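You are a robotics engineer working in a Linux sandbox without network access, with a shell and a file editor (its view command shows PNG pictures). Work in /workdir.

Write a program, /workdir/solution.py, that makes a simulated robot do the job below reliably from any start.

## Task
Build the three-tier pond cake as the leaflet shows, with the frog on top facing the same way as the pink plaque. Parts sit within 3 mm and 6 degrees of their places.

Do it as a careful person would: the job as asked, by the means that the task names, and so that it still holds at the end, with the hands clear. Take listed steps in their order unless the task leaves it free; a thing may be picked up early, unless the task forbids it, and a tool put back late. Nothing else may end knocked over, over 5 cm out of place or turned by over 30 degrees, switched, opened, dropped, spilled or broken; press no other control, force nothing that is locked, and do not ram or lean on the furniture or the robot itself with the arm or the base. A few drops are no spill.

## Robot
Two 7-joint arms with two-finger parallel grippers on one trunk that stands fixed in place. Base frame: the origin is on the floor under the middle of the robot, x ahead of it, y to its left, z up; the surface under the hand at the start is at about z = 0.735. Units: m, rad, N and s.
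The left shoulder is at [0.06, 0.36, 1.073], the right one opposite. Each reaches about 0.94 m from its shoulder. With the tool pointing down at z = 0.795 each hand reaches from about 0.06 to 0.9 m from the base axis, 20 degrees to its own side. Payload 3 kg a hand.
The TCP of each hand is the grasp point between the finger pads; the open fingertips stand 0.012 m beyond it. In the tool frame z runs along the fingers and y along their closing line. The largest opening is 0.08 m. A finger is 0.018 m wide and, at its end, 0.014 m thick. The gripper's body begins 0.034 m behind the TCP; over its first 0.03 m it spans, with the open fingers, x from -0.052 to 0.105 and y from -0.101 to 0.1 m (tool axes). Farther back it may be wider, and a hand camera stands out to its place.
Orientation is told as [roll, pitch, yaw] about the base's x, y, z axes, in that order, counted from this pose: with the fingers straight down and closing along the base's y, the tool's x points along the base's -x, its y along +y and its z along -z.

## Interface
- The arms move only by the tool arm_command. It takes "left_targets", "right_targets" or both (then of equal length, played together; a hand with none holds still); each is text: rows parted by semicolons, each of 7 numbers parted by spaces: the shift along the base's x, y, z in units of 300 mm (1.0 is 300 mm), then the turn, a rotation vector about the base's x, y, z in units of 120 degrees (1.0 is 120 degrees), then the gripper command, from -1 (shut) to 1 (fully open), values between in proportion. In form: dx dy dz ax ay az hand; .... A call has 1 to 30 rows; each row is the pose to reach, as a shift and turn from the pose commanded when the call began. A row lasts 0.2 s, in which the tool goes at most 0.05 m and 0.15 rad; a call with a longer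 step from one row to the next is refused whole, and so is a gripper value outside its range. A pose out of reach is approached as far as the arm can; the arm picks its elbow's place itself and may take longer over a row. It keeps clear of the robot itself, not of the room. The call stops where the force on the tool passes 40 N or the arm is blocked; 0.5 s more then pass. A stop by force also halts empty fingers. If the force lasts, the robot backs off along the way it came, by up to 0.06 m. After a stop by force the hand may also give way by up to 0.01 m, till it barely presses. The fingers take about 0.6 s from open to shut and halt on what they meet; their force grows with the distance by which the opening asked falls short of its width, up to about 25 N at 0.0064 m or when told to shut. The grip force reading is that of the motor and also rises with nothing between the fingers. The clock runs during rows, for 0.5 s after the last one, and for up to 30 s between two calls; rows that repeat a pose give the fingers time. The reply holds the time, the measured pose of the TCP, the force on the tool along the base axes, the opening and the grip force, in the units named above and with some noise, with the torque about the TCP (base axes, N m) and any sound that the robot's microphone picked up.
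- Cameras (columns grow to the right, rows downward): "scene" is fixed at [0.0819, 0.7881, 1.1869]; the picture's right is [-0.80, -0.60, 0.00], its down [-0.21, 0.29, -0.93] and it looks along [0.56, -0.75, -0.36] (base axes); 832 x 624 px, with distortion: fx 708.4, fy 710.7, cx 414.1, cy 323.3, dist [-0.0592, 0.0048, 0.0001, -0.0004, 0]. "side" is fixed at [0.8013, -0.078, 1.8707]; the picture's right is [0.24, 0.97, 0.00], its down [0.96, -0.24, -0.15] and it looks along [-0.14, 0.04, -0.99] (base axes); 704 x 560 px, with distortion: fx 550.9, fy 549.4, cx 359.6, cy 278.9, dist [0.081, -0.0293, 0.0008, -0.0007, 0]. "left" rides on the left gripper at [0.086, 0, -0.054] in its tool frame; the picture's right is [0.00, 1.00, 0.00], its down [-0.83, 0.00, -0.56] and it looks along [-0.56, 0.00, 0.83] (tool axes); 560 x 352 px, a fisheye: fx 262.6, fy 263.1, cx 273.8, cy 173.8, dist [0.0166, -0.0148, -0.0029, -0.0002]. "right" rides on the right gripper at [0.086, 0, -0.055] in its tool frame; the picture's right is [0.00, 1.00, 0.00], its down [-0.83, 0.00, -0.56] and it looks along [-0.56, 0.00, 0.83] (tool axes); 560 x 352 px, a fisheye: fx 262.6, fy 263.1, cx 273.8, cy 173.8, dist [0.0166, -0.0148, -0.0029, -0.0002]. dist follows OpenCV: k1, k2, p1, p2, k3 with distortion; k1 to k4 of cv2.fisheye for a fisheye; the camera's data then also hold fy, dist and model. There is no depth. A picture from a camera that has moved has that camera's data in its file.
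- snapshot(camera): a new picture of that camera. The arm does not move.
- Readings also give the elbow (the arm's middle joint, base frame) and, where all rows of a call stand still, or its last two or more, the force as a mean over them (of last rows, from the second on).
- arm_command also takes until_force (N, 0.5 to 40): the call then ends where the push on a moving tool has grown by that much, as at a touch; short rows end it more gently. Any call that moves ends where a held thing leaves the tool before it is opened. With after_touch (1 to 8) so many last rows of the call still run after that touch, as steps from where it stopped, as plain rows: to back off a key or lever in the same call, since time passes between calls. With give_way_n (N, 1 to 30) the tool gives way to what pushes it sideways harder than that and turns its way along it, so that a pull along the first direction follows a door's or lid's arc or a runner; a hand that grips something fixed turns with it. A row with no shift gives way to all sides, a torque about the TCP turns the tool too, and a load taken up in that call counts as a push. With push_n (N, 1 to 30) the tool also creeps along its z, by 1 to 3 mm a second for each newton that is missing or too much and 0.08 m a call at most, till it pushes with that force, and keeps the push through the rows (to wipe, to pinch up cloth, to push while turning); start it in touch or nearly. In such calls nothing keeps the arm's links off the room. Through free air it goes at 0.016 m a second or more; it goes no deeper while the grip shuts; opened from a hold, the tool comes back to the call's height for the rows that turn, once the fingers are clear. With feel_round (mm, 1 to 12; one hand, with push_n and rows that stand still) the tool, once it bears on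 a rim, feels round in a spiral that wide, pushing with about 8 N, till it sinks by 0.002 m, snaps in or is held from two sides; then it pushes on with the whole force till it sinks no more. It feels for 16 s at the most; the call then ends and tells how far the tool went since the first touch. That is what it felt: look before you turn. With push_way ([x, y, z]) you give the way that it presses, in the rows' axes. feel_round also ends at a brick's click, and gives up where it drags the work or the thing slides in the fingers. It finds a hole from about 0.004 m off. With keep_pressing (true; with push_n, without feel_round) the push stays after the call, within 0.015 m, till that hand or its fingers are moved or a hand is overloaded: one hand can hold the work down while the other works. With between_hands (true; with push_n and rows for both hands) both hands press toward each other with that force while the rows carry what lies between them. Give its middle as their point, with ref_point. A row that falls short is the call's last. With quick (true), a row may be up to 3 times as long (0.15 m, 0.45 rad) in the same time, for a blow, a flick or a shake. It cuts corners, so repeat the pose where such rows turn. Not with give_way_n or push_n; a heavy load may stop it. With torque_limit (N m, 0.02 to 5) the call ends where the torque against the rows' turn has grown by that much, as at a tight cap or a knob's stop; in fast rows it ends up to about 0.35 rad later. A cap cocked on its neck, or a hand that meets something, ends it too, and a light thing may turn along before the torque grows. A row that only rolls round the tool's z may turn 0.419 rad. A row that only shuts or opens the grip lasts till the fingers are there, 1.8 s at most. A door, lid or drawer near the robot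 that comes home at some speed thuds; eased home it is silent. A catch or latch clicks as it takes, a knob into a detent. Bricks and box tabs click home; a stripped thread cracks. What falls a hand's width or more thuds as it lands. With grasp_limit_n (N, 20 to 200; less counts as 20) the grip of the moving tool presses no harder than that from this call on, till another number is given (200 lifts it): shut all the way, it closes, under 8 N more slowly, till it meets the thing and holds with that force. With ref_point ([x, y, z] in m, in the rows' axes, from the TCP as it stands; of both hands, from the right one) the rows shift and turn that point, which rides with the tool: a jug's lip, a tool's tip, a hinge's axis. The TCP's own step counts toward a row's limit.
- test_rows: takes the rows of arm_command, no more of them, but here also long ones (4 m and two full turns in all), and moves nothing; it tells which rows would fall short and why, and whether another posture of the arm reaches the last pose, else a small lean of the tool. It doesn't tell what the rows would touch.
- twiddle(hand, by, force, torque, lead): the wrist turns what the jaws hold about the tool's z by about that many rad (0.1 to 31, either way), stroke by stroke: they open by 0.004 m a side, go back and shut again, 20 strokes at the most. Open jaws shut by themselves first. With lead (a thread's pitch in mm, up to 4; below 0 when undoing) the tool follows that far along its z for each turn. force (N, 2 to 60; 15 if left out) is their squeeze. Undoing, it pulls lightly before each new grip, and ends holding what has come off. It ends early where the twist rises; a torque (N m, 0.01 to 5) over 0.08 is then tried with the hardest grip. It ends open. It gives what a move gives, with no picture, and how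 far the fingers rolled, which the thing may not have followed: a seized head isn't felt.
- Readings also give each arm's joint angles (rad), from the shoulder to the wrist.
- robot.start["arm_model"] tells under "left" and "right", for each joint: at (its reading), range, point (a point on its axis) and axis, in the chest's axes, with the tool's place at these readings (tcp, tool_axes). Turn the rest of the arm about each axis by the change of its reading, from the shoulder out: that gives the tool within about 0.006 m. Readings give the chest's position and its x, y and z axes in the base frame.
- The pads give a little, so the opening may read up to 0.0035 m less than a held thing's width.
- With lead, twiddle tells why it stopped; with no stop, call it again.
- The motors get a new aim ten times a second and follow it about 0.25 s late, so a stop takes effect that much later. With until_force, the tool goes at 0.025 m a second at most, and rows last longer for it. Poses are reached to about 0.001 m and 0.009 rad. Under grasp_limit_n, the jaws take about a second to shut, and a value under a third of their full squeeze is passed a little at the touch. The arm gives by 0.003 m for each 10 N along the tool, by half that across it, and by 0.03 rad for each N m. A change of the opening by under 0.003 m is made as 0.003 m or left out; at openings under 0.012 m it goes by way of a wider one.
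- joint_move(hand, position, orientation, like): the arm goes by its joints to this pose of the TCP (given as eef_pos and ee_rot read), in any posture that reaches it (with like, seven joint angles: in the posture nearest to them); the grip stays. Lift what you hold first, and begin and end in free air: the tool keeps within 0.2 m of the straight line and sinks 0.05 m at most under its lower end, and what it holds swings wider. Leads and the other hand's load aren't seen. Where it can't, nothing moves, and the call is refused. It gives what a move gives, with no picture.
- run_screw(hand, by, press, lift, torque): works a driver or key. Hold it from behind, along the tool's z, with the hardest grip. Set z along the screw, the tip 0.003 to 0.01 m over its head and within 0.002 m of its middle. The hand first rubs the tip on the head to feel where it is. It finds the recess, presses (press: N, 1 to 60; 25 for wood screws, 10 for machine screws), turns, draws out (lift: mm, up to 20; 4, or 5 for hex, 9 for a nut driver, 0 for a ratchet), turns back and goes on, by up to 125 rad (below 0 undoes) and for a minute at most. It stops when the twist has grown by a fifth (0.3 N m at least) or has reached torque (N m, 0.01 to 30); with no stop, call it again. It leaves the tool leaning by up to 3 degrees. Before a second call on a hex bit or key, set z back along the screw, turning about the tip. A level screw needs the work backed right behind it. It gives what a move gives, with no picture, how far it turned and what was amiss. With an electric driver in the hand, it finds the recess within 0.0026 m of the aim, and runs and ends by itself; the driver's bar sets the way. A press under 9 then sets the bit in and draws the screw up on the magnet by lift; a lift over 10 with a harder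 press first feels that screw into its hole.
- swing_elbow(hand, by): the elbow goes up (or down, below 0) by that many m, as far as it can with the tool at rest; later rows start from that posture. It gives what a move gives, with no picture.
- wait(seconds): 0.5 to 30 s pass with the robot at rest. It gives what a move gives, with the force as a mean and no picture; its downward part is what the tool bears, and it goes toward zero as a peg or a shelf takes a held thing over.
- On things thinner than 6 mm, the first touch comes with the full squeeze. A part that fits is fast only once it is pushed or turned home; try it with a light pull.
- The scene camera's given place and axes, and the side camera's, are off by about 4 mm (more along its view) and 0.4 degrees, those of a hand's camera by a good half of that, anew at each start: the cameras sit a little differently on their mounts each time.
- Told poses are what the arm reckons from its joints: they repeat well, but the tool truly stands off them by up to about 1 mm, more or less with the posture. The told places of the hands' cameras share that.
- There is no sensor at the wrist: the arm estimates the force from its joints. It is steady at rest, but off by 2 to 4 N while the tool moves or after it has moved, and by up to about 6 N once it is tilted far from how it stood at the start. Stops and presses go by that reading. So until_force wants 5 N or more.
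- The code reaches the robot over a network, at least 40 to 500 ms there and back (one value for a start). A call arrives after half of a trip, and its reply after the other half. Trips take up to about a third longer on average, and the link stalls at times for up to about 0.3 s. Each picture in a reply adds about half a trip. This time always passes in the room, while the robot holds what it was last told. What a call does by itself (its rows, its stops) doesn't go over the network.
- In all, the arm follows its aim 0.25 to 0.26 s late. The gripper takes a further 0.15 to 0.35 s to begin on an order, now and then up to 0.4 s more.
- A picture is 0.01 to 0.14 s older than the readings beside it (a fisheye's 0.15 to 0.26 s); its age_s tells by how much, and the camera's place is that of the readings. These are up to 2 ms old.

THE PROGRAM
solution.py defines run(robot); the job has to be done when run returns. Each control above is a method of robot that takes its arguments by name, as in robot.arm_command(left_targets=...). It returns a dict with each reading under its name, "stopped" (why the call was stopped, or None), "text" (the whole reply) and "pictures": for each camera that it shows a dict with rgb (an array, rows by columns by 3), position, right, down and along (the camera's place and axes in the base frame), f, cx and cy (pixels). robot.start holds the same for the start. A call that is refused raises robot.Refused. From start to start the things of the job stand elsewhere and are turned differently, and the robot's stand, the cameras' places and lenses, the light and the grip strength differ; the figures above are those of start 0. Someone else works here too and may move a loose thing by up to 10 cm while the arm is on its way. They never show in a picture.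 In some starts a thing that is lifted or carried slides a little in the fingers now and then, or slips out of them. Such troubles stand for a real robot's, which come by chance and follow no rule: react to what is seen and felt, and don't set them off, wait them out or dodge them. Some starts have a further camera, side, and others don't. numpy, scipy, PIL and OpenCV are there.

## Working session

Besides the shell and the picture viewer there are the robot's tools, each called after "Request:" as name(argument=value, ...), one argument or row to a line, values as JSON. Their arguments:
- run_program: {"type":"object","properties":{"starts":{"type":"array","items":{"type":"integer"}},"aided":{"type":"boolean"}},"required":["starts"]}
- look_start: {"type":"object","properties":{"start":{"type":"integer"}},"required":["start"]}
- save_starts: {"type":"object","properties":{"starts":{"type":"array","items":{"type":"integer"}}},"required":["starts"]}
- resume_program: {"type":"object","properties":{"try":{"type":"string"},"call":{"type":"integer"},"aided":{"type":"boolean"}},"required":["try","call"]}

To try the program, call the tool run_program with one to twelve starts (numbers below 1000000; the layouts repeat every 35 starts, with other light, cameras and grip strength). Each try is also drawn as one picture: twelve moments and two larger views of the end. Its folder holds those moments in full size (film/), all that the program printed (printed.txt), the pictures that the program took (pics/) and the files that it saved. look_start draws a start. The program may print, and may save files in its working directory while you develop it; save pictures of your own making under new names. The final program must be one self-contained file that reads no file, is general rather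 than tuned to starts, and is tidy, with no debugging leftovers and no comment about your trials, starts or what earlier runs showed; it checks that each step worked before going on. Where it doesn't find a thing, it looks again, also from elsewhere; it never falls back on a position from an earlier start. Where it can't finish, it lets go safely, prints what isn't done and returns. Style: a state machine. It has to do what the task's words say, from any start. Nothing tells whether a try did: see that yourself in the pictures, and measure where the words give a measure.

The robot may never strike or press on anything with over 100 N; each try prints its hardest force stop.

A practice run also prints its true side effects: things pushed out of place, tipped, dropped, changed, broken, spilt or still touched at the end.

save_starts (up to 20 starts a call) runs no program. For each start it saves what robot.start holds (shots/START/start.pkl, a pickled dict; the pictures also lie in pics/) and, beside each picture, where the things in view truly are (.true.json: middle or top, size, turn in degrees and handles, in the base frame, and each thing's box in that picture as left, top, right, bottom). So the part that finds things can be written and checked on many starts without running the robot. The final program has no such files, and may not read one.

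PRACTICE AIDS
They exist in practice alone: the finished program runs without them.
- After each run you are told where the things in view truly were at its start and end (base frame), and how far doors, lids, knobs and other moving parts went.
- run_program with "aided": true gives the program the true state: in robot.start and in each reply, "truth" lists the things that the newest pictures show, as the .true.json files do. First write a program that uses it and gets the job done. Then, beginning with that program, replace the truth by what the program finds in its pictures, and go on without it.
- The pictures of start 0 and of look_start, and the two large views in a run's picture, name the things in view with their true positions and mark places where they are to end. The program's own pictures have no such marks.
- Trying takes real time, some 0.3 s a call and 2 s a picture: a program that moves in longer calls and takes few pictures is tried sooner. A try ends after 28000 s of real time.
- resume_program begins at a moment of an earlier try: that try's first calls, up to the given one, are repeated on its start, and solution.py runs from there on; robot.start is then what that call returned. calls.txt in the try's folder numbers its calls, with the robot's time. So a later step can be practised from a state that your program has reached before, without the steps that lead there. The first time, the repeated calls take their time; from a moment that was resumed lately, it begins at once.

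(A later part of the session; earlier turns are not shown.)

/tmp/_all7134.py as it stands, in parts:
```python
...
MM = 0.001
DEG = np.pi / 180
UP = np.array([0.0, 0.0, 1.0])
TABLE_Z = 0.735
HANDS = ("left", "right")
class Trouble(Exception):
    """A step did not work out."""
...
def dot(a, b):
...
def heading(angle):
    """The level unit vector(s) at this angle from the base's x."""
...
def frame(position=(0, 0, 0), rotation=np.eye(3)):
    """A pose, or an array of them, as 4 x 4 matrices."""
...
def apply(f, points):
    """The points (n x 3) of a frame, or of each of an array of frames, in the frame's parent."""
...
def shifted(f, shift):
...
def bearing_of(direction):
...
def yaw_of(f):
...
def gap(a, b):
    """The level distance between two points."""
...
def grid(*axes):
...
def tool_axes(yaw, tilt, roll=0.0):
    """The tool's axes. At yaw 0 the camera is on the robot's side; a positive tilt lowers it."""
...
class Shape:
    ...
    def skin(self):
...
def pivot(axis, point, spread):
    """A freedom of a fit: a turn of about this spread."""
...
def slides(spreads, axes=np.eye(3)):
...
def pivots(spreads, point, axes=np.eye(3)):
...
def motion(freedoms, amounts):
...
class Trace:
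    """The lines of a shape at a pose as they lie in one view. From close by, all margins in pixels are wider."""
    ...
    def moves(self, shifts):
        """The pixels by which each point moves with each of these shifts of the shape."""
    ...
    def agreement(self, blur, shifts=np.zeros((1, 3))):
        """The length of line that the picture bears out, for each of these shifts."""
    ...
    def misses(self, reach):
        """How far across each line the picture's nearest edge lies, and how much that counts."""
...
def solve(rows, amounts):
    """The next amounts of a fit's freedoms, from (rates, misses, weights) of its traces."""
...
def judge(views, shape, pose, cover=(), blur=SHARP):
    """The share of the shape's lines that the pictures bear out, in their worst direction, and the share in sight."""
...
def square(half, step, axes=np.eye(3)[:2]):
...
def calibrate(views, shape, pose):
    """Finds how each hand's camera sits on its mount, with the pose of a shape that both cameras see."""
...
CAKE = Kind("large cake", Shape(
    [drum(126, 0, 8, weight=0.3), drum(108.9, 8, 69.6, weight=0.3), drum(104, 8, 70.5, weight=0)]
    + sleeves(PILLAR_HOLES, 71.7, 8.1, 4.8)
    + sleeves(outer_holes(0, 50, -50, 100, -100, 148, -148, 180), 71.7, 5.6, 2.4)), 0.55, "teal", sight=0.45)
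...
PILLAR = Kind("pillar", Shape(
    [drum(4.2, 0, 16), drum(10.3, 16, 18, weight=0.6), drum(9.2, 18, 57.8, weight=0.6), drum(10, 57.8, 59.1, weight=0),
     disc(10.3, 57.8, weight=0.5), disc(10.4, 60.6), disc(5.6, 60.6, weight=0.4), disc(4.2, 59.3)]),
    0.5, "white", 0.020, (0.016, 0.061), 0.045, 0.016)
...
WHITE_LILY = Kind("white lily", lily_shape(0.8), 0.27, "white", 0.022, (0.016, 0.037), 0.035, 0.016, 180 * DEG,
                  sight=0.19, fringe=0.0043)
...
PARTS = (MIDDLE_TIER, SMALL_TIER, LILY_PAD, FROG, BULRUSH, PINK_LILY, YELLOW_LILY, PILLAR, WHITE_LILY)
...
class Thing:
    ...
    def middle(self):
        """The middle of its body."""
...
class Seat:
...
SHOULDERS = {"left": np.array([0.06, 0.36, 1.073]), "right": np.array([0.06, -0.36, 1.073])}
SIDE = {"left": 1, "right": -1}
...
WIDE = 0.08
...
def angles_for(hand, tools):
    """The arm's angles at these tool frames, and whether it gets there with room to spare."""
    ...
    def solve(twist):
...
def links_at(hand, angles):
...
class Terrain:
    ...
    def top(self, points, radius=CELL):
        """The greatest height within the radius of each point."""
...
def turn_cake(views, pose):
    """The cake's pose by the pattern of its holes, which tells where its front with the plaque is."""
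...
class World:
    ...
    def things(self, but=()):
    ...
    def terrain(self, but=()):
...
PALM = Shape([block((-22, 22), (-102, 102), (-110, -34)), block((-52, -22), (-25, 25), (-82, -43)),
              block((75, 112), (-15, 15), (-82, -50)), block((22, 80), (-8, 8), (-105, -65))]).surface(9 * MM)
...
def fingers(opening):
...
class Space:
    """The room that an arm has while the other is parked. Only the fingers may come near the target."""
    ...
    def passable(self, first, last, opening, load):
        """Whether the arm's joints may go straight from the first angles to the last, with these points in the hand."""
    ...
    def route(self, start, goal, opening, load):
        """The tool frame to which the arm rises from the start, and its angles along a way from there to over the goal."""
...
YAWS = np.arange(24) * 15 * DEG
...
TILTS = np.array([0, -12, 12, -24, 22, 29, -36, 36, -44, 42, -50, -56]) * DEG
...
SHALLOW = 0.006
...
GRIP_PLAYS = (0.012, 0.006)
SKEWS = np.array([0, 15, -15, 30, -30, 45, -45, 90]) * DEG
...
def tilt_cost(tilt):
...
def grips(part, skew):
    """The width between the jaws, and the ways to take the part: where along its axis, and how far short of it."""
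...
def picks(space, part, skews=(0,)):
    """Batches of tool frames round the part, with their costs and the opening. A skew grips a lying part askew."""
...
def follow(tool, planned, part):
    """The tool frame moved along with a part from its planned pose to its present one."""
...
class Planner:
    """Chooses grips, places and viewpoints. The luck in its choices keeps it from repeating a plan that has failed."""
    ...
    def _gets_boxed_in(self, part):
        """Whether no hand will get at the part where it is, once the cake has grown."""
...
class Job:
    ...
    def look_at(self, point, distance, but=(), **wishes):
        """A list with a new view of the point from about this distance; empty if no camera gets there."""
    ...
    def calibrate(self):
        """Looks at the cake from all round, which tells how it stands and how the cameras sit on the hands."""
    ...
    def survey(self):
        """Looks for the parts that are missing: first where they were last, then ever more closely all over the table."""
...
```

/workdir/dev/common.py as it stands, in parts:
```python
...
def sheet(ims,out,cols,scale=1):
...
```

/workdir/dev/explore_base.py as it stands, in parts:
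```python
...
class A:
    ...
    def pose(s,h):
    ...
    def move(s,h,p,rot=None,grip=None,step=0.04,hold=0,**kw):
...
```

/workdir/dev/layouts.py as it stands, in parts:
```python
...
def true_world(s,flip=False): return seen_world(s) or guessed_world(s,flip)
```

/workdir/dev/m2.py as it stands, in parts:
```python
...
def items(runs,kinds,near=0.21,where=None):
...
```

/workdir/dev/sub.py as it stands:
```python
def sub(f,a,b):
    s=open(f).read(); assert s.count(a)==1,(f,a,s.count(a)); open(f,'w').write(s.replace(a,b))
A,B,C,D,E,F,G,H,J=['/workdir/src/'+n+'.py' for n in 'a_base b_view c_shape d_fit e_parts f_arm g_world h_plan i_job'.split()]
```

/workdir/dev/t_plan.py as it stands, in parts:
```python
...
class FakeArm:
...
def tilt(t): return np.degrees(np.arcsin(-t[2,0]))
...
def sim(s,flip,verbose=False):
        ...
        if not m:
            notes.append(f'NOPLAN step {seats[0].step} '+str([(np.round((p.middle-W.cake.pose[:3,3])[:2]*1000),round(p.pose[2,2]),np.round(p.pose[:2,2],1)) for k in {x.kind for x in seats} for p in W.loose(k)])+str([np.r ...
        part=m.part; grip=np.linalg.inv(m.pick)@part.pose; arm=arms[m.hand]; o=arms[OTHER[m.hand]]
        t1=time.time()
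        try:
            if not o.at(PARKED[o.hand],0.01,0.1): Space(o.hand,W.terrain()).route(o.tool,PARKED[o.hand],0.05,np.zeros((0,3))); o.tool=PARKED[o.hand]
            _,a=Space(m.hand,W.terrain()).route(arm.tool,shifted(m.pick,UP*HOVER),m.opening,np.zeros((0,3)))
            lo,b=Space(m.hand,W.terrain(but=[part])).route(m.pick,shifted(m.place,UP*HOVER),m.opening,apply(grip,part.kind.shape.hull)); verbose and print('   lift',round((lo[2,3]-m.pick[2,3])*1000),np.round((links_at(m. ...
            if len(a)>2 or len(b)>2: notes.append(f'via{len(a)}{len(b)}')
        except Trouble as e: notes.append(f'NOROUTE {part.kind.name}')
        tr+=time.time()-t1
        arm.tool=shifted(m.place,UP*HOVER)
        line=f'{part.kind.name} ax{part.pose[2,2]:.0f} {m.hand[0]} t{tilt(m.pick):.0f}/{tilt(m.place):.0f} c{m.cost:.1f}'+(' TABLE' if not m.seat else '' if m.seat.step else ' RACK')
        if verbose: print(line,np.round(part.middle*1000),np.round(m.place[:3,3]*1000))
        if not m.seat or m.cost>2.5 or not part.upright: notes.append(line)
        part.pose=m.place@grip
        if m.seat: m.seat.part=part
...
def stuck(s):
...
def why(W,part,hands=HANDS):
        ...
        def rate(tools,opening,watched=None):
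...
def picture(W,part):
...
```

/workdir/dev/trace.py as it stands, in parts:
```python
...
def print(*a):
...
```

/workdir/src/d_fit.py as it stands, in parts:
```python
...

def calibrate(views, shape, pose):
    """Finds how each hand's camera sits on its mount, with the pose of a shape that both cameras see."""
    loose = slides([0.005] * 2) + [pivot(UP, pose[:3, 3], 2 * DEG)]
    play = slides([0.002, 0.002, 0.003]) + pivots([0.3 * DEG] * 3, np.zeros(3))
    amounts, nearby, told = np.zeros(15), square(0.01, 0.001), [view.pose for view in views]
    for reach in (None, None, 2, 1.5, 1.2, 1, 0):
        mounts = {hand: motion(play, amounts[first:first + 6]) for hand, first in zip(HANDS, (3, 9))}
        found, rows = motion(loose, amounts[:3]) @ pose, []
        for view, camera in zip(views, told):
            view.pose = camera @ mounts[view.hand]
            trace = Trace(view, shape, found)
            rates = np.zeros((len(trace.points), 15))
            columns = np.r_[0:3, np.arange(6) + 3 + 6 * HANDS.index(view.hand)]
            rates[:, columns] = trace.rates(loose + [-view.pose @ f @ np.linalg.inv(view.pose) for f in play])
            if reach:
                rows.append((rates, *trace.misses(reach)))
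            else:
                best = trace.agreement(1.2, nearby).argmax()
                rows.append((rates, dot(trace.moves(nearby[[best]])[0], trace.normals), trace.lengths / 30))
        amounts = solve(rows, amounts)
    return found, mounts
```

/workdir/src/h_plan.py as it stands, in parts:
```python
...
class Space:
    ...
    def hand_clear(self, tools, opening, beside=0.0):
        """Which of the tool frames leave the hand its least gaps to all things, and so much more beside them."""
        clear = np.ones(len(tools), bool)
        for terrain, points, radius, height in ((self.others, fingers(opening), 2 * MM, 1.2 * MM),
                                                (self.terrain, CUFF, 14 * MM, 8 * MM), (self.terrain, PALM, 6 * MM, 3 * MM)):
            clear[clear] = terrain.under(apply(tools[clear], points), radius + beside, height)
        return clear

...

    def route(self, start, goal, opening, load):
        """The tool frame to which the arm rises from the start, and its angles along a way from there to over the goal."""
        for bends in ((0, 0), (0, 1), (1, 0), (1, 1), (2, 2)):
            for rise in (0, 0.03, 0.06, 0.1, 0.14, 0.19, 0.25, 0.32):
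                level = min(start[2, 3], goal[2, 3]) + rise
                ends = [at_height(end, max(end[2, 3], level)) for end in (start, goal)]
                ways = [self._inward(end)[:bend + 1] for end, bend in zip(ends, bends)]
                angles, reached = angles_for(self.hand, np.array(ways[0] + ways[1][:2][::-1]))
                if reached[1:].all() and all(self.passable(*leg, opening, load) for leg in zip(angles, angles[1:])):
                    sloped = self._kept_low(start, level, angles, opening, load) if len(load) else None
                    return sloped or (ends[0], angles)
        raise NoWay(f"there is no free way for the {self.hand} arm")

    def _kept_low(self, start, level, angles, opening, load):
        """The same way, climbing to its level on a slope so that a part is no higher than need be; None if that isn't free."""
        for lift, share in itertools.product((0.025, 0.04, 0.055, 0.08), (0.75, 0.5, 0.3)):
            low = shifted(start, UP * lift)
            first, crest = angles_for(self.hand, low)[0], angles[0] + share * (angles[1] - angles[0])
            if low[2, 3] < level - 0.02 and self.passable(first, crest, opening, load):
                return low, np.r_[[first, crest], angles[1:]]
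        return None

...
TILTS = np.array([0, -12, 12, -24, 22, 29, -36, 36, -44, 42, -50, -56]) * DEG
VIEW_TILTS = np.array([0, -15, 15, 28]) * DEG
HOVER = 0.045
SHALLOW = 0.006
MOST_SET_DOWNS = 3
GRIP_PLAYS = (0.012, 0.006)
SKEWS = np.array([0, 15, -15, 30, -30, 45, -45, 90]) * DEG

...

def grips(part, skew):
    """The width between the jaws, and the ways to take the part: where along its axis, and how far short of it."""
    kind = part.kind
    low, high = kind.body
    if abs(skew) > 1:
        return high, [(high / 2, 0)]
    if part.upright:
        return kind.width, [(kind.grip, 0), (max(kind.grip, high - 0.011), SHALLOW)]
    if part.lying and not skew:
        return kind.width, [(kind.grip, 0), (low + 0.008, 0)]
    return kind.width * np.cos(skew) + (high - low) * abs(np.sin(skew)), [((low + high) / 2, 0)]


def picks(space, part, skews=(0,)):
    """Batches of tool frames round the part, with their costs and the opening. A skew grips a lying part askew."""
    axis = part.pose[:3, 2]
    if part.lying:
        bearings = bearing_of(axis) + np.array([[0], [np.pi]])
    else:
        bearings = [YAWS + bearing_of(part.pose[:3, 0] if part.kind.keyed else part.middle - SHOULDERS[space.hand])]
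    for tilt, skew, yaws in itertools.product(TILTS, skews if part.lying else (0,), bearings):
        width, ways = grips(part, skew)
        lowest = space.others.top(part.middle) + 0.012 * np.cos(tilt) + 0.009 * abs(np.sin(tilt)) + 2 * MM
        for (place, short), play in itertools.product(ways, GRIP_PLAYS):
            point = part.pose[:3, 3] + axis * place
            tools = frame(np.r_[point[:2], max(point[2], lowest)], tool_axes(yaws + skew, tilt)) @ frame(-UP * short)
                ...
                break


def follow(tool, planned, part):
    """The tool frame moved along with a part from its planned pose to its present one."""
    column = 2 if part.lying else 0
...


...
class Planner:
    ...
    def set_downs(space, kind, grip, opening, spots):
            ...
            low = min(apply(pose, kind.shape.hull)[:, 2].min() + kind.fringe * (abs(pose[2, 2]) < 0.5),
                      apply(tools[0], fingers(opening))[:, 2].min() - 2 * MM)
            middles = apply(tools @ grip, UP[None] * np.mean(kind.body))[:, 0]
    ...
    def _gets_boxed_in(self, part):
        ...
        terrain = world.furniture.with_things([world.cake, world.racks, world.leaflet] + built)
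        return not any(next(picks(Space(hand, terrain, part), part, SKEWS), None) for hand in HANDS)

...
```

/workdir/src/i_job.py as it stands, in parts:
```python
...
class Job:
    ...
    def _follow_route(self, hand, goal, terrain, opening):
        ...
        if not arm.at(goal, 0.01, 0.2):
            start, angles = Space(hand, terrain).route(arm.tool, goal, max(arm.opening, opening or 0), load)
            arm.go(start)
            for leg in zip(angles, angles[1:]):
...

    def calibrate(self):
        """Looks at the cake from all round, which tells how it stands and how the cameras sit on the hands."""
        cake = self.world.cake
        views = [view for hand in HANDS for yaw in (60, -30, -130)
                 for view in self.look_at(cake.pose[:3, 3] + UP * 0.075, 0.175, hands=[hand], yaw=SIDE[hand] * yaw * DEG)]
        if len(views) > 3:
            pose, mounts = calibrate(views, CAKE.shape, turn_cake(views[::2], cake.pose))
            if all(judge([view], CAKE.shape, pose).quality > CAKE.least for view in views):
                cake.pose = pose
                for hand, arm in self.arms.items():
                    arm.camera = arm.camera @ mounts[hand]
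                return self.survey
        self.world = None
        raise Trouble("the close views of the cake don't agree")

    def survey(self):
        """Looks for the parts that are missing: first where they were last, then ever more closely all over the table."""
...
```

```bash
cd /workdir; export OPENBLAS_NUM_THREADS=1; PYTHONPATH=dev python - <<'EOF'
from sub import *
s=open(D).read()
i=s.index('def calibrate(')
s=s[:i]+'''def calibrate(views, shape, pose):
    """Finds how a hand's camera sits on its mount, with the pose of a shape that it has seen from several sides."""
    loose = slides([0.005] * 2) + [pivot(UP, pose[:3, 3], 2 * DEG)]
    play = slides([0.002, 0.002, 0.003]) + pivots([0.3 * DEG] * 3, np.zeros(3))
    amounts, nearby, told = np.zeros(9), square(0.01, 0.001), [view.pose for view in views]
    for reach in (None, None, 3, 2, 1.5, 1.2, 1, 0):
        found, mount, rows = motion(loose, amounts[:3]) @ pose, motion(play, amounts[3:]), []
        for view, camera in zip(views, told):
            view.pose = camera @ mount
            trace = Trace(view, shape, found)
            rates = trace.rates(loose + [-view.pose @ freedom @ np.linalg.inv(view.pose) for freedom in play])
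            if reach:
                rows.append((rates, *trace.misses(reach)))
            else:
                best = trace.agreement(1.2, nearby).argmax()
                rows.append((rates, dot(trace.moves(nearby[[best]])[0], trace.normals), trace.lengths / 30))
        amounts = solve(rows, amounts)
    return found, mount
'''
open(D,'w').write(s)
s=open(J).read()
i=s.index('    def calibrate(self):'); j=s.index('    def survey(self):')
s=s[:i]+'''    def calibrate(self):
        """Looks at the cake from three sides with each hand, which tells how it stands and how the camera sits on the hand."""
        cake = self.world.cake
        for hand, arm in self.arms.items():
            views = [view for yaw in (60, -30, -130)
                     for view in self.look_at(cake.pose[:3, 3] + UP * 0.075, 0.175, hands=[hand], yaw=SIDE[hand] * yaw * DEG)]
            if len(views) > 1:
                cake.pose, mount = calibrate(views, CAKE.shape, turn_cake(views, cake.pose))
            if len(views) < 2 or any(judge([view], CAKE.shape, cake.pose).quality < CAKE.least for view in views):
                self.world = None
                raise Trouble("the close views of the cake don't agree")
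            arm.camera = arm.camera @ mount
        return self.survey

'''+s[j:]
open(J,'w').write(s)
EOF
cd dev; sed -n 20,40p layouts.py | cut -c1-200; python - <<'EOF'
from t_plan import *
W=true_world(30,0)
print([(t.kind.name,np.round(t.middle*1000).tolist()) for t in W.things()[:3]], np.round(W.leaflet.pose[:3,3]*1000), yaw_of(W.leaflet.pose)/DEG)
p=[p for p in W.loose(PILLAR) if abs(p.middle[1]-0.017)<0.01][0]
why(W,p)
W2=true_world(22,0)
p2=[p for p in W2.loose(WHITE_LILY) if gap(p.middle,(0.683,-0.173))<0.02][0]
print(p2.pose); why(W2,p2)
sheet([picture(W,p),picture(W2,p2)],'tmp.png',2)
EOF
```

```text
        for f in sorted(glob.glob(d+'/world_*.pkl'),key=lambda f:int(f.split('_')[-1][:-4])):
            T=[Thing(KINDS[n],p) for n,p in pickle.load(open(f,'rb'))[0]]
            if len(T)==23:
                W=World(*T[:3]); W.parts=T[3:]
                if '016_' in d:
                    P=[p for p in W.parts if p.kind is PILLAR]
                    if s==14: P[2].pose=standing(0.453,-0.071,TABLE_Z)
                    if s==16: P[3].pose=standing(0.519,0.163,TABLE_Z); W.parts[-1].pose=standing(0.609,-0.541,TABLE_Z)
                    if s==26: W.parts[2].pose=standing(*W.parts[2].pose[:2,3],TABLE_Z)
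                return W
def true_world(s,flip=False): return seen_world(s) or guessed_world(s,flip)
[('large cake', [685.0, 21.0, 735.0]), ('racks', [683.0, -264.0, 735.0]), ('leaflet', [865.0, -231.0, 735.0])] [ 865. -231.  735.] 0.4134453688797343
left
   0 ------------------------ ------------------------ ------------------------ ------------------------
 -12 ------------------------ ------------------------ ------------------------ ------------------------
  12 ------------------------ ------------------------ ------------------------ ------------------------
 -24 ------------------------ ------------------------ ------------------------ ------------------------
  22 ------------------------ ------------------------ ------------------------ ------------------------
  29 ------------------------ ------------------------ ------------------------ ------------------------
 -36 ------------------------ ------------------------ ------------P----------- ------------P-----------
  36 ------------------------ ------------------------ P----------------------- P-----------------------
 -44 ------------P----------- ------------P----------- ------------P----------- ------------P-----------
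  42 P----------------------- P----------------------- PP---------------------P PP---------------------P
 -50 ------------P----------- ------------P----------- ------------P----------- ------------P-----------
 -56 ------------------------ ------------------------ ------------P----------- ------------P-----------
[[ 0.16321615 -0.7212092  -0.67321451  0.69580099]
 [ 0.15066489 -0.65614048  0.73944558 -0.18695967]
 [-0.97501825 -0.22211925  0.00156818  0.74595987]
 [ 0.          0.          0.          1.        ]]
left
   0 ------------------------------------
 -12 FFFF----FF------FF------FF----------
  12 ----FFFF--FF--PP--FF--PP--FF--FP----
 -24 FFFF----FF------FF------FF--FF------
  22 ----FFFF--FF--FP--FF--PP--FF--PP----
  29 ----FFFF--FF--FP--FF--PP--FF--FF----
 -36 --------------------PP--FF--FF------
  36 ----------------------PP--FF--FF----
 -44 --------------------PP--FF--FF------
  42 ----------------------PP--FF--FF----
 -50 --------------------FF--FF--FF------
 -56 --------------------FF--FF--FF------
right
   0 FFFFFFFFFFFFFPFPFFFFPPPPFFFFFF----FF
 -12 FFFFFFFFFFFFPPFFFFFFPPPPFFFFFPFF--FF
  12 FFFFFFFFFFFFFFPPFFFFPP--FFFFFF----FF
 -24 FFFFFFFFFFFFFPFF--FFPPPP--FFFFFF--FF
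  22 FFFFFFFFFFFFFF--FF--PP--FF--FF--FF--
  29 FFFF----FF--FF--FF--PP--FF--FF--FF--
 -36 FFFFFFFFFFFFFFFFFFFFPPPP--FFFFFP--FF
  36 FFFF----FF--FF--FF--PP--FF--FP--FF--
 -44 FFFFFFFFFFFFFFFFFFFFPPFF----FFFF----
  42 FFFF----FF--FF--FF--PP------FF------
 -50 FFFFFFFFFFFFFFFFFF--FFFF----FFFFFF--
 -56 FFFFFFFFFF--FFFFFF--FFFF----FFFF----
```

View /workdir/pics/tmp.png

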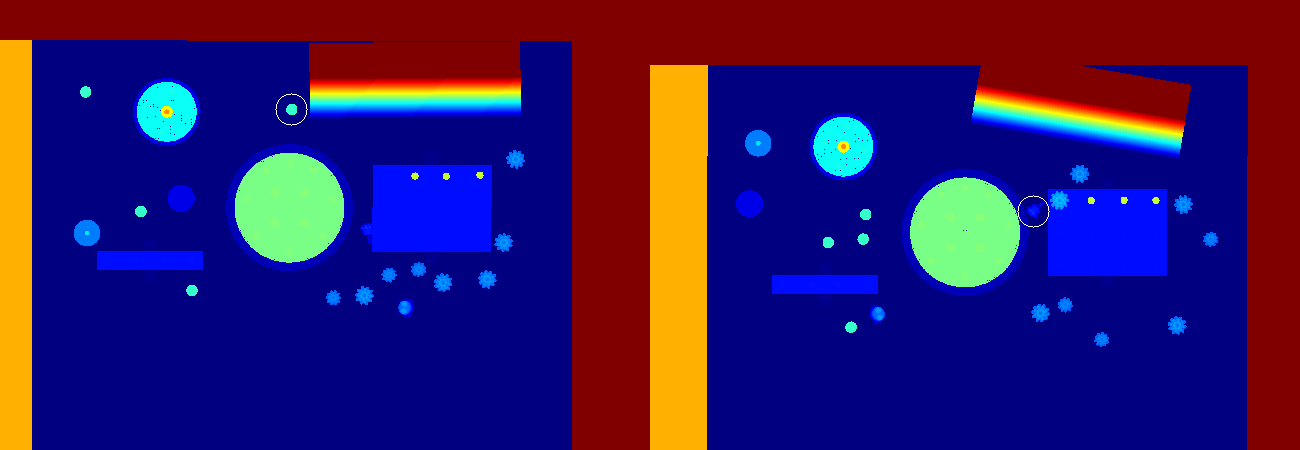

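```bash
cd /workdir/dev; export OPENBLAS_NUM_THREADS=1; sed -i "s/if len(a)>2 or len(b)>2: notes/if len(a)>2 or len(b)>3: notes/" t_plan.py; (python t_plan.py 0 22 17 18 19 20 21 23 & python t_plan.py 0 24 25 28 29 31 32 34; wait)
```

```text
22 0 16 moves 49s (routes 2) NOPLAN step 6 [(array([  43., -137.]), 0, array([-0.7,  0.7]))][array([42.,  0.])]
17 0 21 moves 23s (routes 3) white lily ax0 r t-44/-44 c4.0 TABLE; white lily ax0 r t22/-68 c1.7; small tier ax1 l t-50/-50 c4.5
24 0 23 moves 72s (routes 3) via24; pink lily ax0 r t-36/-23 c3.2 TABLE; pink lily ax0 l t-0/-0 c0.6 TABLE; pink lily ax0 l t29/-61 c1.5; white lily ax0 r t-36/-23 c5.6 TABLE; white lily ax0 l t-36/54 c1.4
25 0 22 moves 31s (routes 3) pink lily ax0 r t-0/-0 c0.9 TABLE; pink lily ax0 l t-24/66 c1.4; white lily ax0 l t-24/-37 c3.8 TABLE; white lily ax0 r t-24/66 c1.0
18 0 22 moves 35s (routes 3) pillar ax0 l t-24/-24 c2.3 TABLE; pillar ax0 l t-24/66 c1.6; pink lily ax0 r t-0/-0 c1.1 TABLE; pink lily ax0 r t-36/54 c1.2; NOROUTE white lily
28 0 21 moves 28s (routes 3) white lily ax0 r t-0/-0 c1.9 TABLE; white lily ax0 r t-36/54 c1.3; via24
19 0 20 moves 26s (routes 2) 
20 0 21 moves 28s (routes 3) pink lily ax0 r t-0/-0 c1.9 TABLE; pink lily ax0 r t22/-68 c1.7
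29 0 24 moves 38s (routes 3) RESCUE step 2; white lily ax0 l t-12/-12 c4.0 TABLE; white lily ax0 r t-50/-50 c4.5 TABLE; white lily ax1 r t-0/-0 c1.0 TABLE; pink lily ax0 r t-36/-23 c4.8 TABLE; pink lily ax0 l t22/-68 c1.4; white lily ax0 l t-36/54 c1.3; white lily ax0 r t-24/66 c1.1
31 0 20 moves 19s (routes 2) 
21 0 21 moves 29s (routes 3) white lily ax0 r t-0/-0 c1.1 TABLE; white lily ax0 r t-36/54 c1.3
32 0 21 moves 26s (routes 3) pink lily ax0 r t-44/-44 c3.8 TABLE; pink lily ax0 l t-24/66 c1.0
23 0 21 moves 26s (routes 3) white lily ax0 r t-44/-44 c2.7 TABLE; white lily ax0 r t-24/66 c0.9
34 0 21 moves 31s (routes 3) pink lily ax0 r t-24/-12 c6.0 TABLE; pink lily ax0 l t-24/66 c2.0; yellow lily ax1 r t-44/-44 c3.3
```

```bash
cd /workdir/dev; export OPENBLAS_NUM_THREADS=1; python - <<'EOF'
from t_plan import *
W,seats,parts=stuck(22)
p=parts[0]; why(W,p,['right'])
print(np.round(p.middle*1000), 'rack edge y',W.racks.pose[1,3]+0.118, 'boxed',Planner(W,{h:FakeArm(h) for h in HANDS})._gets_boxed_in(p))
sp=Space('right',W.terrain(but=[p]),p)
for t,c,o in picks(sp,p,SKEWS): print(tilt(t[0]),c,o,[round(yaw_of(x)/DEG) for x in t])
# fine search
best=[]
for skew in np.arange(-90,91,5)*DEG:
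    width,ways=grips(p,skew if abs(skew)<1.5 else 1.57)
    for play in (0.012,0.006):
      for dz in (0,0.002,0.004):
        T,Y=grid(np.arange(-56,45,4)*DEG,[0,np.pi]).reshape(-1,2).T
        low=TABLE_Z+0.012*np.cos(T)+0.009*abs(np.sin(T))+2*MM+dz
        pt=p.middle
        tools=frame(np.c_[np.tile(pt[:2],(len(T),1)),np.maximum(pt[2],low)],tool_axes(bearing_of(p.pose[:3,2])+Y+skew,T))
        c=sp.rate(tools,width+play)
        if np.isfinite(c).any(): print(round(skew/DEG),round(width*1000),play,dz,[(round(t/DEG),round(y/DEG),round(k,1)) for t,y,k in zip(T,Y,c) if np.isfinite(k)])
EOF
```

```text
right
   0 FFFFFFFFFFFFFPFPFFFFPPPPFFFFFF----FF
 -12 FFFFFFFFFFFFPPFFFFFFPPPPFFFFFPFF--FF
  12 FFFFFFFFFFFFFFPPFFFFPP--FFFFFF----FF
 -24 FFFFFFFFFFFFFPFF--FFPPPP--FFFFFF--FF
  22 FFFFFFFFFFFFFF--FF--PP--FF--FF--FF--
  29 FFFF----FF--FF--FF--PP--FF--FF--FF--
 -36 FFFFFFFFFFFFFFFFFFFFPPPP--FFFFFP--FF
  36 FFFF----FF--FF--FF--PP--FF--FP--FF--
 -44 FFFFFFFFFFFFFFFFFFFFPPFF----FFFF----
  42 FFFF----FF--FF--FF--PP------FF------
 -50 FFFFFFFFFFFFFFFFFF--FFFF----FFFFFF--
 -56 FFFFFFFFFF--FFFFFF--FFFF----FFFF----
[ 678. -167.  746.] rack edge y -0.19687119277258885 boxed True
-55 30 0.012 0.004 [(-28, 180, np.float64(2.6))]
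-55 30 0.006 0.004 [(-28, 180, np.float64(2.6))]
-50 30 0.012 0.004 [(-32, 180, np.float64(2.6))]
-50 30 0.006 0.002 [(-36, 180, np.float64(2.6))]
-50 30 0.006 0.004 [(-36, 180, np.float64(2.6)), (-32, 180, np.float64(1.1))]
-45 30 0.012 0.002 [(-36, 180, np.float64(1.1))]
-45 30 0.012 0.004 [(-36, 180, np.float64(1.1)), (-32, 180, np.float64(2.5))]
-45 30 0.006 0.002 [(-36, 180, np.float64(1.1)), (-32, 180, np.float64(2.6))]
-45 30 0.006 0.004 [(-36, 180, np.float64(1.1)), (-32, 180, np.float64(2.5))]
-40 30 0.012 0.002 [(-36, 180, np.float64(1.0))]
-40 30 0.012 0.004 [(-36, 180, np.float64(1.0))]
-40 30 0.006 0.002 [(-36, 180, np.float64(1.0))]
-40 30 0.006 0.004 [(-36, 180, np.float64(1.0))]
-35 30 0.012 0.002 [(-36, 180, np.float64(0.6))]
-35 30 0.012 0.004 [(-36, 180, np.float64(0.6))]
-35 30 0.006 0.002 [(-36, 180, np.float64(0.6))]
-35 30 0.006 0.004 [(-36, 180, np.float64(0.6))]
-30 30 0.012 0.002 [(-36, 180, np.float64(1.0))]
-30 30 0.012 0.004 [(-36, 180, np.float64(0.6))]
-30 30 0.006 0.002 [(-36, 180, np.float64(1.0))]
-30 30 0.006 0.004 [(-36, 180, np.float64(0.6))]
-25 29 0.012 0.002 [(-36, 180, np.float64(2.5))]
-25 29 0.012 0.004 [(-36, 180, np.float64(1.0))]
-25 29 0.006 0.002 [(-36, 180, np.float64(1.0))]
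-25 29 0.006 0.004 [(-36, 180, np.float64(1.0))]
-20 28 0.012 0.002 [(-32, 180, np.float64(2.5))]
-20 28 0.012 0.004 [(-36, 180, np.float64(2.5)), (-32, 180, np.float64(2.5))]
-20 28 0.006 0 [(-32, 180, np.float64(2.5))]
-20 28 0.006 0.002 [(-36, 180, np.float64(2.5)), (-32, 180, np.float64(2.5))]
-20 28 0.006 0.004 [(-36, 180, np.float64(2.5)), (-32, 180, np.float64(2.5))]
-10 25 0.012 0.004 [(24, 0, np.float64(2.5))]
-10 25 0.006 0.004 [(24, 0, np.float64(2.5))]
-5 24 0.012 0.004 [(24, 0, np.float64(2.5)), (28, 0, np.float64(2.5))]
-5 24 0.006 0.004 [(24, 0, np.float64(2.5)), (28, 0, np.float64(2.5))]
0 22 0.006 0.004 [(24, 0, np.float64(2.5)), (28, 0, np.float64(2.5))]
```

```bash
cd /workdir; export OPENBLAS_NUM_THREADS=1; cp -r src /tmp/src_before_lean; PYTHONPATH=dev python - <<'EOF'
from sub import *
# --- carry
sub(H,"def route(self, start, goal, opening, load):","def route(self, start, goal, opening, load, low=False):")
sub(H,"if len(load) else None","if low else None")
sub(J,'''            start, angles = Space(hand, terrain).route(arm.tool, goal, max(arm.opening, opening or 0), load)
''','''            start, angles = Space(hand, terrain).route(arm.tool, goal, max(arm.opening, opening or 0), load,
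                                                       low=loaded and self.move.part.kind.topples)
''')
sub(H,'''            low = shifted(start, UP * lift)
            first, crest = angles_for(self.hand, low)[0], angles[0] + share * (angles[1] - angles[0])
            if low[2, 3] < level - 0.02 and self.passable(first, crest, opening, load):
                return low, np.r_[[first, crest], angles[1:]]''','''            lifted = shifted(start, UP * lift)
            first, crest = angles_for(self.hand, lifted)[0], angles[0] + share * (angles[1] - angles[0])
            if lifted[2, 3] < level - 0.02 and self.passable(first, crest, opening, load):
                return lifted, np.r_[[first, crest], angles[1:]]''')
# --- picks
sub(H,"fingers(opening), 2 * MM, 1.2 * MM)","fingers(opening), 2 * MM, 2.2 * MM)")
sub(H,'''def picks(space, part, skews=(0,)):
    """Batches of tool frames round the part, with their costs and the opening. A skew grips a lying part askew."""
''','''def picks(space, part, skews=(0,)):
    """Batches of tool frames round the part, with their costs and the opening. A skew grips a lying part askew."""
    return list(_picks(space, part, skews)) or list(_picks(space, part, skews, FINE_TILTS, 3 * MM))


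def _picks(space, part, skews, tilts=TILTS, raised=0.0):
''')
sub(H,"itertools.product(TILTS, skews if","itertools.product(tilts, skews if")
sub(H,"abs(np.sin(tilt)) + 2 * MM\n","abs(np.sin(tilt)) + TIP_ROOM + raised\n")
sub(H,"[:, 2].min() - 2 * MM)","[:, 2].min() - TIP_ROOM)")
sub(H,"SHALLOW = 0.006\n","SHALLOW = 0.006\nTIP_ROOM = 0.0025\n")
sub(H,"VIEW_TILTS =","FINE_TILTS = np.arange(-57, 46, 3) * DEG\nVIEW_TILTS =")
sub(H,"next(picks(Space(hand, terrain, part), part, SKEWS), None)","next(_picks(Space(hand, terrain, part), part, SKEWS), None)")
EOF
cd dev; python - <<'EOF'
from t_plan import *
for k in PARTS:
    m=np.mean(k.body); r=np.hypot(*k.shape.skin[:,:2].T); h=k.shape.skin[:,2]-m
    lim=k.width/2 if k.topples else 1
    print(k.name,[round(float((np.minimum(r,lim)*np.sin(l)-h*np.cos(l)).max()*1000),1) for l in np.array([0,90,180])*DEG],np.round(np.array([m,k.width/2,k.body[1]-m])*1000,1),len(r),len(k.shape.hull))
EOF
(python t_plan.py 0 22 & python t_plan.py 0 30; wait) | grep -v lift | cut -c1-400
```

```text
middle tier [72.0, 66.6, 32.6] [72. 11. 17.] 25108 2285
small tier [18.0, 27.5, 32.4] [18.  27.5 18. ] 6912 403
lily pad [7.5, 26.1, 7.2] [ 7.5 26.5  7.5] 7818 275
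frog [21.1, 15.5, 20.0] [19.5 15.5 19.5] 4532 227
bulrush [60.0, 6.3, 17.5] [60.   6.5 17. ] 1418 81
pink lily [27.5, 13.5, 13.1] [27.5 13.5 11.5] 6260 180
yellow lily [27.5, 13.5, 13.1] [27.5 13.5 11.5] 6260 180
pillar [38.5, 10.0, 22.1] [38.5 10.  22.5] 3040 184
white lily [26.5, 11.0, 11.2] [26.5 11.  10.5] 4826 122
pillar ax1 l t29/29 c2.4 [916. 428. 774.] [715.  51. 836.]
pillar ax1 l t-12/-12 c0.2 [519. 216. 773.] [655.  51. 836.]
pillar ax1 l t-0/-0 c0.0 [677. 318. 773.] [714.  -9. 836.]
30 0 3 moves 21s (routes 0) NOPLAN step 2 [(array([196.,  -5.]), 1, array([0., 0.]))][array([30., 30.])]
white lily ax0 r t-9/-9 c3.3 TABLE [ 678. -167.  746.] [449. 313. 751.]
pillar ax1 r t-0/-0 c0.4 [446. 198. 773.] [665. -60. 836.]
pillar ax1 l t-12/-12 c0.4 [615. 243. 774.] [605. -60. 836.]
pillar ax1 l t-12/-12 c0.2 [622. 174. 774.] [605.   0. 836.]
pillar ax1 l t-0/-0 c0.0 [671. 168. 774.] [665.  -0. 836.]
bulrush ax1 r t-0/-0 c0.2 [ 699. -283.  801.] [710. -77. 854.]
bulrush ax1 r t-0/-0 c0.0 [ 700. -412.  801.] [710.  16. 854.]
bulrush ax1 r t-0/-0 c0.0 [ 700. -348.  801.] [723. -30. 854.]
yellow lily ax1 r t-0/-0 c0.6 [ 474. -181.  762.] [579.  37. 826.]
pink lily ax1 r t-12/-12 c0.5 [ 691. -467.  762.] [ 650. -117.  826.]
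pink lily ax1 r t-0/-0 c0.5 [ 449. -454.  762.] [547. -30. 826.]
pink lily ax1 r t-0/-0 c0.1 [ 699. -219.  767.] [651.  56. 826.]
yellow lily ax1 r t-0/-0 c0.0 [ 752. -260.  762.] [578. -97. 826.]
middle tier ax1 l t-0/-0 c0.2 [807. 213. 807.] [635. -30. 922.]
white lily ax0 l t-24/66 c1.0 [449. 313. 746.] [637.  18. 917.]
white lily ax1 r t-44/-44 c1.4 [ 621. -522.  762.] [635. -72. 917.]
white lily ax1 r t-0/-0 c0.5 [ 421. -303.  762.] [593. -30. 917.]
white lily ax1 r t-12/-12 c0.2 [ 490. -230.  762.] [677. -30. 917.]
small tier ax1 l t-0/-0 c0.3 [813. 384. 753.] [635. -30. 957.]
lily pad ax1 l t-0/-0 c0.1 [692. 401. 742.] [635. -30. 983.]
frog ax1 l t-12/-12 c0.3 [472. 146. 755.] [ 635.  -30. 1001.]
22 0 21 moves 28s (routes 3) RESCUE step 2; white lily ax0 r t-9/-9 c3.3 TABLE; white lily ax0 l t-24/66 c1.0
```

```bash
cd /workdir/dev; export OPENBLAS_NUM_THREADS=1; python - <<'EOF'
from t_plan import *
W,seats,parts=stuck(30); p=parts[0]
sp=Space('left',W.terrain(but=[p]),p)
b=bearing_of(p.middle-SHOULDERS['left'])
for place,short in((0.05,0.006),(0.054,0.006),(0.056,0.007)):
  for dy in (-10,-5,0,5,10):
    out=[]
    for t in (-27,-30,-33,-36,-39,-42,-45,-48):
        tool=frame(p.pose[:3,3]+UP*place,tool_axes(b+np.pi+dy*DEG,t*DEG))@frame(-UP*short)
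        a,f=angles_for('left',tool); st=np.linalg.norm(links_at('left',a).wrist-SHOULDERS['left']); err=np.linalg.norm(links_at('left',a).tool[:3,3]-tool[:3,3])
        P=apply(tool,PALM); g=P[:,2]-sp.terrain.top(P,0.006); k=g.argmin()
        out.append(f'{t}:{(st+err)*1000:.0f}/{g[k]*1000:.0f}@{np.round(PALM[k]*1000).astype(int).tolist()}'.replace(' ',''))
    print(place,short,dy,' '.join(out))
EOF
```

```text
0.05 0.006 -10 -27:729/-9@[112,-8,-50] -30:723/5@[112,-8,-50] -33:719/13@[-52,25,-66] -36:723/2@[-52,25,-59] -39:727/-2@[-52,25,-59] -42:819/-6@[-52,25,-59] -45:809/-11@[-52,25,-59] -48:799/-15@[-52,25,-59]
0.05 0.006 -5 -27:728/-9@[112,0,-50] -30:723/10@[112,0,-50] -33:718/6@[-52,25,-59] -36:714/2@[-52,25,-59] -39:711/-2@[-52,25,-59] -42:708/-6@[-52,25,-59] -45:806/-11@[-52,17,-59] -48:795/-16@[-52,25,-59]
0.05 0.006 0 -27:728/-9@[112,8,-50] -30:722/5@[112,8,-50] -33:717/6@[-52,25,-59] -36:713/2@[-52,25,-59] -39:710/-2@[-52,17,-59] -42:707/-7@[-52,25,-59] -45:706/-12@[-52,25,-59] -48:705/-16@[-52,25,-59]
0.05 0.006 5 -27:728/-9@[112,15,-50] -30:723/5@[112,15,-50] -33:718/6@[-52,25,-59] -36:714/2@[-52,17,-59] -39:710/-3@[-52,25,-59] -42:708/-7@[-52,25,-59] -45:707/-16@[-52,25,-51] -48:708/-20@[-52,25,-51]
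0.05 0.006 10 -27:729/-9@[112,15,-50] -30:723/10@[-52,25,-59] -33:719/6@[-52,25,-59] -36:715/2@[-52,17,-59] -39:712/-2@[-52,8,-59] -42:710/-7@[-52,25,-59] -45:709/-12@[-52,25,-59] -48:710/-16@[-52,25,-59]
0.054 0.006 -10 -27:728/-5@[112,-8,-50] -30:723/9@[112,-8,-50] -33:718/17@[-52,25,-66] -36:722/6@[-52,25,-59] -39:726/2@[-52,25,-59] -42:819/-2@[-52,25,-59] -45:809/-7@[-52,25,-59] -48:798/-11@[-52,25,-59]
0.054 0.006 -5 -27:727/-5@[112,0,-50] -30:722/14@[112,0,-50] -33:717/10@[-52,25,-59] -36:713/6@[-52,25,-59] -39:710/2@[-52,25,-59] -42:707/-2@[-52,25,-59] -45:805/-7@[-52,17,-59] -48:795/-12@[-52,25,-59]
0.054 0.006 0 -27:727/-5@[112,8,-50] -30:721/9@[112,8,-50] -33:717/10@[-52,25,-59] -36:712/6@[-52,25,-59] -39:709/2@[-52,17,-59] -42:706/-3@[-52,25,-59] -45:705/-8@[-52,25,-59] -48:704/-12@[-52,25,-59]
0.054 0.006 5 -27:727/-5@[112,15,-50] -30:722/9@[112,15,-50] -33:717/10@[-52,25,-59] -36:713/6@[-52,17,-59] -39:709/1@[-52,25,-59] -42:707/-3@[-52,25,-59] -45:706/-12@[-52,25,-51] -48:707/-16@[-52,25,-51]
0.054 0.006 10 -27:728/-5@[112,15,-50] -30:723/14@[-52,25,-59] -33:718/10@[-52,25,-59] -36:714/6@[-52,17,-59] -39:711/2@[-52,8,-59] -42:709/-3@[-52,25,-59] -45:708/-8@[-52,25,-59] -48:709/-12@[-52,25,-59]
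0.056 0.007 -10 -27:727/-2@[112,-8,-50] -30:722/12@[112,-8,-50] -33:717/20@[-52,25,-66] -36:721/9@[-52,25,-59] -39:725/5@[-52,25,-59] -42:818/0@[-52,25,-59] -45:808/-4@[-52,25,-59] -48:797/-8@[-52,25,-59]
0.056 0.007 -5 -27:726/-2@[112,0,-50] -30:721/17@[112,0,-50] -33:716/13@[-52,25,-59] -36:712/9@[-52,25,-59] -39:708/5@[-52,25,-59] -42:706/0@[-52,17,-59] -45:805/-5@[-52,25,-59] -48:794/-9@[-52,25,-59]
0.056 0.007 0 -27:726/2@[112,8,-50] -30:720/12@[112,8,-50] -33:715/13@[-52,25,-59] -36:711/9@[-52,17,-59] -39:708/4@[-52,25,-59] -42:705/-5@[-52,25,-51] -45:703/-9@[-52,25,-51] -48:702/-14@[-52,25,-51]
0.056 0.007 5 -27:726/-2@[112,15,-50] -30:721/12@[112,15,-50] -33:716/13@[-52,25,-59] -36:712/9@[-52,17,-59] -39:708/-1@[-52,25,-51] -42:706/-5@[-52,25,-51] -45:705/-9@[-52,25,-51] -48:705/-14@[-52,25,-51]
0.056 0.007 10 -27:727/-2@[112,15,-50] -30:722/17@[-52,25,-59] -33:717/13@[-52,17,-59] -36:713/9@[-52,17,-59] -39:709/4@[-52,25,-59] -42:708/-5@[-52,25,-51] -45:707/-9@[-52,25,-51] -48:708/-14@[-52,25,-51]
```

```bash
cd /workdir; export OPENBLAS_NUM_THREADS=1; PYTHONPATH=dev python - <<'EOF'
from sub import *
sub(H,"def grips(part, skew):","def grips(part, skew, raised):")
sub(H,"high - 0.011), SHALLOW)]","high - 0.011 + raised), SHALLOW)]")
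sub(H,"grips(part, skew)\n","grips(part, skew, raised)\n")
sub(H,"FINE_TILTS, 3 * MM))","FINE_TILTS, 3.5 * MM))")
sub(H,'''    """Batches of tool frames round the part, with their costs and the opening. A skew grips a lying part askew."""
    return list''','''    """The usual grips of the part or, where it stands too tight for those, higher ones in finer steps."""
    return list''')
sub(H,'''def _picks(space, part, skews, tilts=TILTS, raised=0.0):
''','''def _picks(space, part, skews, tilts=TILTS, raised=0.0):
    """Batches of tool frames round the part, with their costs and the opening. A skew grips a lying part askew."""
''')
EOF
cd dev; (python t_plan.py 0 30; wait) | grep -v lift | cut -c1-600
```

```text
pillar ax1 l t-36/-36 c6.7 TABLE [881.  16. 774.] [512. 127. 793.]
pillar ax1 l t29/29 c2.2 [916. 428. 774.] [715.  51. 836.]
pillar ax1 l t-12/-12 c0.2 [519. 216. 773.] [654.  -9. 836.]
pillar ax1 l t-12/-12 c0.3 [509. 129. 774.] [655.  51. 836.]
pillar ax1 l t-0/-0 c0.0 [677. 318. 773.] [714.  -9. 836.]
bulrush ax1 r t-24/-24 c0.9 [ 750. -360.  801.] [760.  67. 854.]
bulrush ax1 r t12/12 c0.7 [ 748. -230.  801.] [773.  20. 854.]
bulrush ax1 r t-0/-0 c0.7 [ 747. -293.  801.] [759. -26. 854.]
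pink lily ax1 r t-12/-12 c1.0 [ 534. -286.  763.] [701. 108. 826.]
pink lily ax1 r t-24/-24 c0.8 [ 781. -431.  762.] [699. -66. 826.]
yellow lily ax1 r t-24/-24 c0.7 [ 615. -407.  762.] [629.  89. 826.]
yellow lily ax1 r t-12/-12 c0.3 [ 509. -129.  762.] [627. -46. 826.]
pink lily ax1 r t-12/-12 c0.2 [ 541. -375.  762.] [597.  22. 826.]
middle tier ax1 l t-24/-24 c0.9 [876. 266. 807.] [685.  21. 922.]
white lily ax1 l t-0/-0 c0.3 [ 550. -178.  762.] [727.  21. 917.]
white lily ax1 l t-0/-0 c0.1 [504. -67. 761.] [684. -21. 917.]
white lily ax1 r t-12/-12 c0.7 [ 561. -237.  762.] [685.  63. 917.]
frog ax1 r t-12/-12 c0.4 TABLE [ 485. -213.  755.] [ 505. -339.  767.]
30 0 18 moves 113s (routes 2) RESCUE step 2; pillar ax1 l t-36/-36 c6.7 TABLE; frog ax1 r t-12/-12 c0.4 TABLE; NOPLAN step 6 [(array([ -43., -156.]), 0, array([1. , 0.2]))][array([42.,  0.])]
```

```bash
cd /workdir; export OPENBLAS_NUM_THREADS=1; PYTHONPATH=dev python - <<'EOF'
from sub import *
s=open(H).read()
i=s.index('def picks('); j=s.index('def follow(')
s=s[:i]+'''def pick_batches(space, part, skews, tilts=TILTS, raised=0.0, offsets=(0,)):
    """Batches of tool frames round the part, with their costs and the opening. A skew grips a lying part askew."""
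    axis = part.pose[:3, 2]
    if part.lying:
        bearings = bearing_of(axis) + np.array([[0], [np.pi]])
    else:
        bearings = YAWS[None] + bearing_of(part.pose[:3, 0] if part.kind.keyed else part.middle - SHOULDERS[space.hand])
        skews = offsets = (0,)
    lowest = space.others.top(part.middle) + 0.012 * np.cos(tilts) + 0.009 * abs(np.sin(tilts)) + TIP_ROOM + raised
    for skew in skews:
        width, ways = grips(part, skew, raised)
        wanting, axes = np.ones((len(tilts), len(bearings)), bool), tool_axes(bearings + skew, tilts[:, None, None])
        for (place, short), play, offset in itertools.product(ways, GRIP_PLAYS[GRIP_PLAYS < WIDE - width], offsets):
            point = part.pose[:3, 3] + axis * place
            points = point + UP * np.maximum(lowest - point[2], 0)[:, None, None, None] + offset * heading(bearings + skew)
            tools = (frame(points, axes) @ frame(-UP * short))[wanting]
            costs = space.rate(tools.reshape(-1, 4, 4), width + play, part.middle + UP * part.kind.width / 2)
            costs = costs.reshape(tools.shape[:2]) + 2 * abs(skew) + 200 * (GRIP_PLAYS[0] - play + short + abs(offset))
            for (row, column), batch, cost in zip(np.argwhere(wanting), tools, costs):
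                if np.isfinite(cost).any():
                    wanting[row, column] = False
                    yield batch, cost + tilt_cost(tilts[row]), width + play


def picks(space, part, skews=(0,)):
    """The usual grips of the part, the best first; where it stands too tight for those, higher ones in finer steps."""
    batches = list(pick_batches(space, part, skews)) or pick_batches(space, part, skews, FINE_TILTS, 3.5 * MM, (0, 5 * MM, -5 * MM))
    return sorted(batches, key=lambda batch: batch[1].min())


'''+s[j:]
open(H,'w').write(s)
sub(H,"GRIP_PLAYS = (0.012, 0.006)","GRIP_PLAYS = np.array([0.012, 0.006])")
sub(H,"45, -45, 90]) * DEG","45, -45, 90, 80, -80]) * DEG")
sub(H,"next(_picks(Space","next(pick_batches(Space")
sub(H,'''    if abs(skew) > 1:
        return high, [(high / 2, 0)]''','''    if abs(skew) > 1:
        return high + kind.width / 2 * np.cos(skew), [(high / 2, 0)]''')
EOF
cd dev; (python t_plan.py 0 30 & python t_plan.py 0 22 6; wait) | grep -v lift | cut -c1-600
```

```text
22 0 21 moves 22s (routes 3) RESCUE step 2; white lily ax0 r t-9/-9 c3.3 TABLE; white lily ax0 l t-24/66 c1.0
pillar ax1 l t-36/-36 c6.7 TABLE [881.  16. 774.] [512. 127. 793.]
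white lily ax0 l t-6/-0 c6.8 TABLE [ 641. -135.  746.] [757. 389. 750.]
pillar ax1 l t29/29 c2.2 [916. 428. 774.] [715.  51. 836.]
pillar ax1 l t-12/-12 c0.2 [519. 216. 773.] [654.  -9. 836.]
pillar ax1 l t-12/-12 c0.3 [509. 129. 774.] [655.  51. 836.]
pillar ax1 l t-0/-0 c0.0 [677. 318. 773.] [714.  -9. 836.]
bulrush ax1 r t-24/-24 c0.9 [ 750. -360.  801.] [760.  67. 854.]
bulrush ax1 r t12/12 c0.7 [ 748. -230.  801.] [773.  20. 854.]
bulrush ax1 r t-0/-0 c0.7 [ 747. -293.  801.] [759. -26. 854.]
pink lily ax1 r t-12/-12 c1.0 [ 534. -286.  763.] [701. 108. 826.]
pink lily ax1 r t-24/-24 c0.8 [ 781. -431.  762.] [699. -66. 826.]
yellow lily ax1 r t-24/-24 c0.7 [ 615. -407.  762.] [629.  89. 826.]
yellow lily ax1 r t-12/-12 c0.3 [ 509. -129.  762.] [627. -46. 826.]
pink lily ax1 r t-12/-12 c0.2 [ 541. -375.  762.] [597.  22. 826.]
middle tier ax1 l t-24/-24 c0.9 [876. 266. 807.] [685.  21. 922.]
white lily ax0 l t-24/66 c1.3 [761. 397. 746.] [688.  68. 917.]
white lily ax1 l t-0/-0 c0.3 [ 550. -178.  762.] [727.  21. 917.]
white lily ax1 l t-0/-0 c0.1 [504. -67. 761.] [684. -21. 917.]
white lily ax1 r t-12/-12 c0.6 [ 561. -237.  762.] [643.  22. 917.]
small tier ax1 l t-12/-12 c0.5 [634. 426. 753.] [685.  21. 957.]
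lily pad ax1 l t-0/-0 c0.0 [704. 238. 742.] [685.  21. 983.]
frog ax1 r t-12/-12 c0.5 [ 485. -213.  755.] [ 685.   21. 1001.]
30 0 22 moves 24s (routes 3) RESCUE step 2; pillar ax1 l t-36/-36 c6.7 TABLE; RESCUE step 2; white lily ax0 l t-6/-0 c6.8 TABLE; white lily ax0 l t-24/66 c1.3; via42
6 0 22 moves 25s (routes 3) white lily ax-0 r t-0/0 c1.0 TABLE; white lily ax-0 r t-44/-44 c3.3 TABLE; white lily ax0 r t-24/66 c0.8; white lily ax0 l t-36/54 c1.5; small tier ax1 l t-36/-36 c3.4
```

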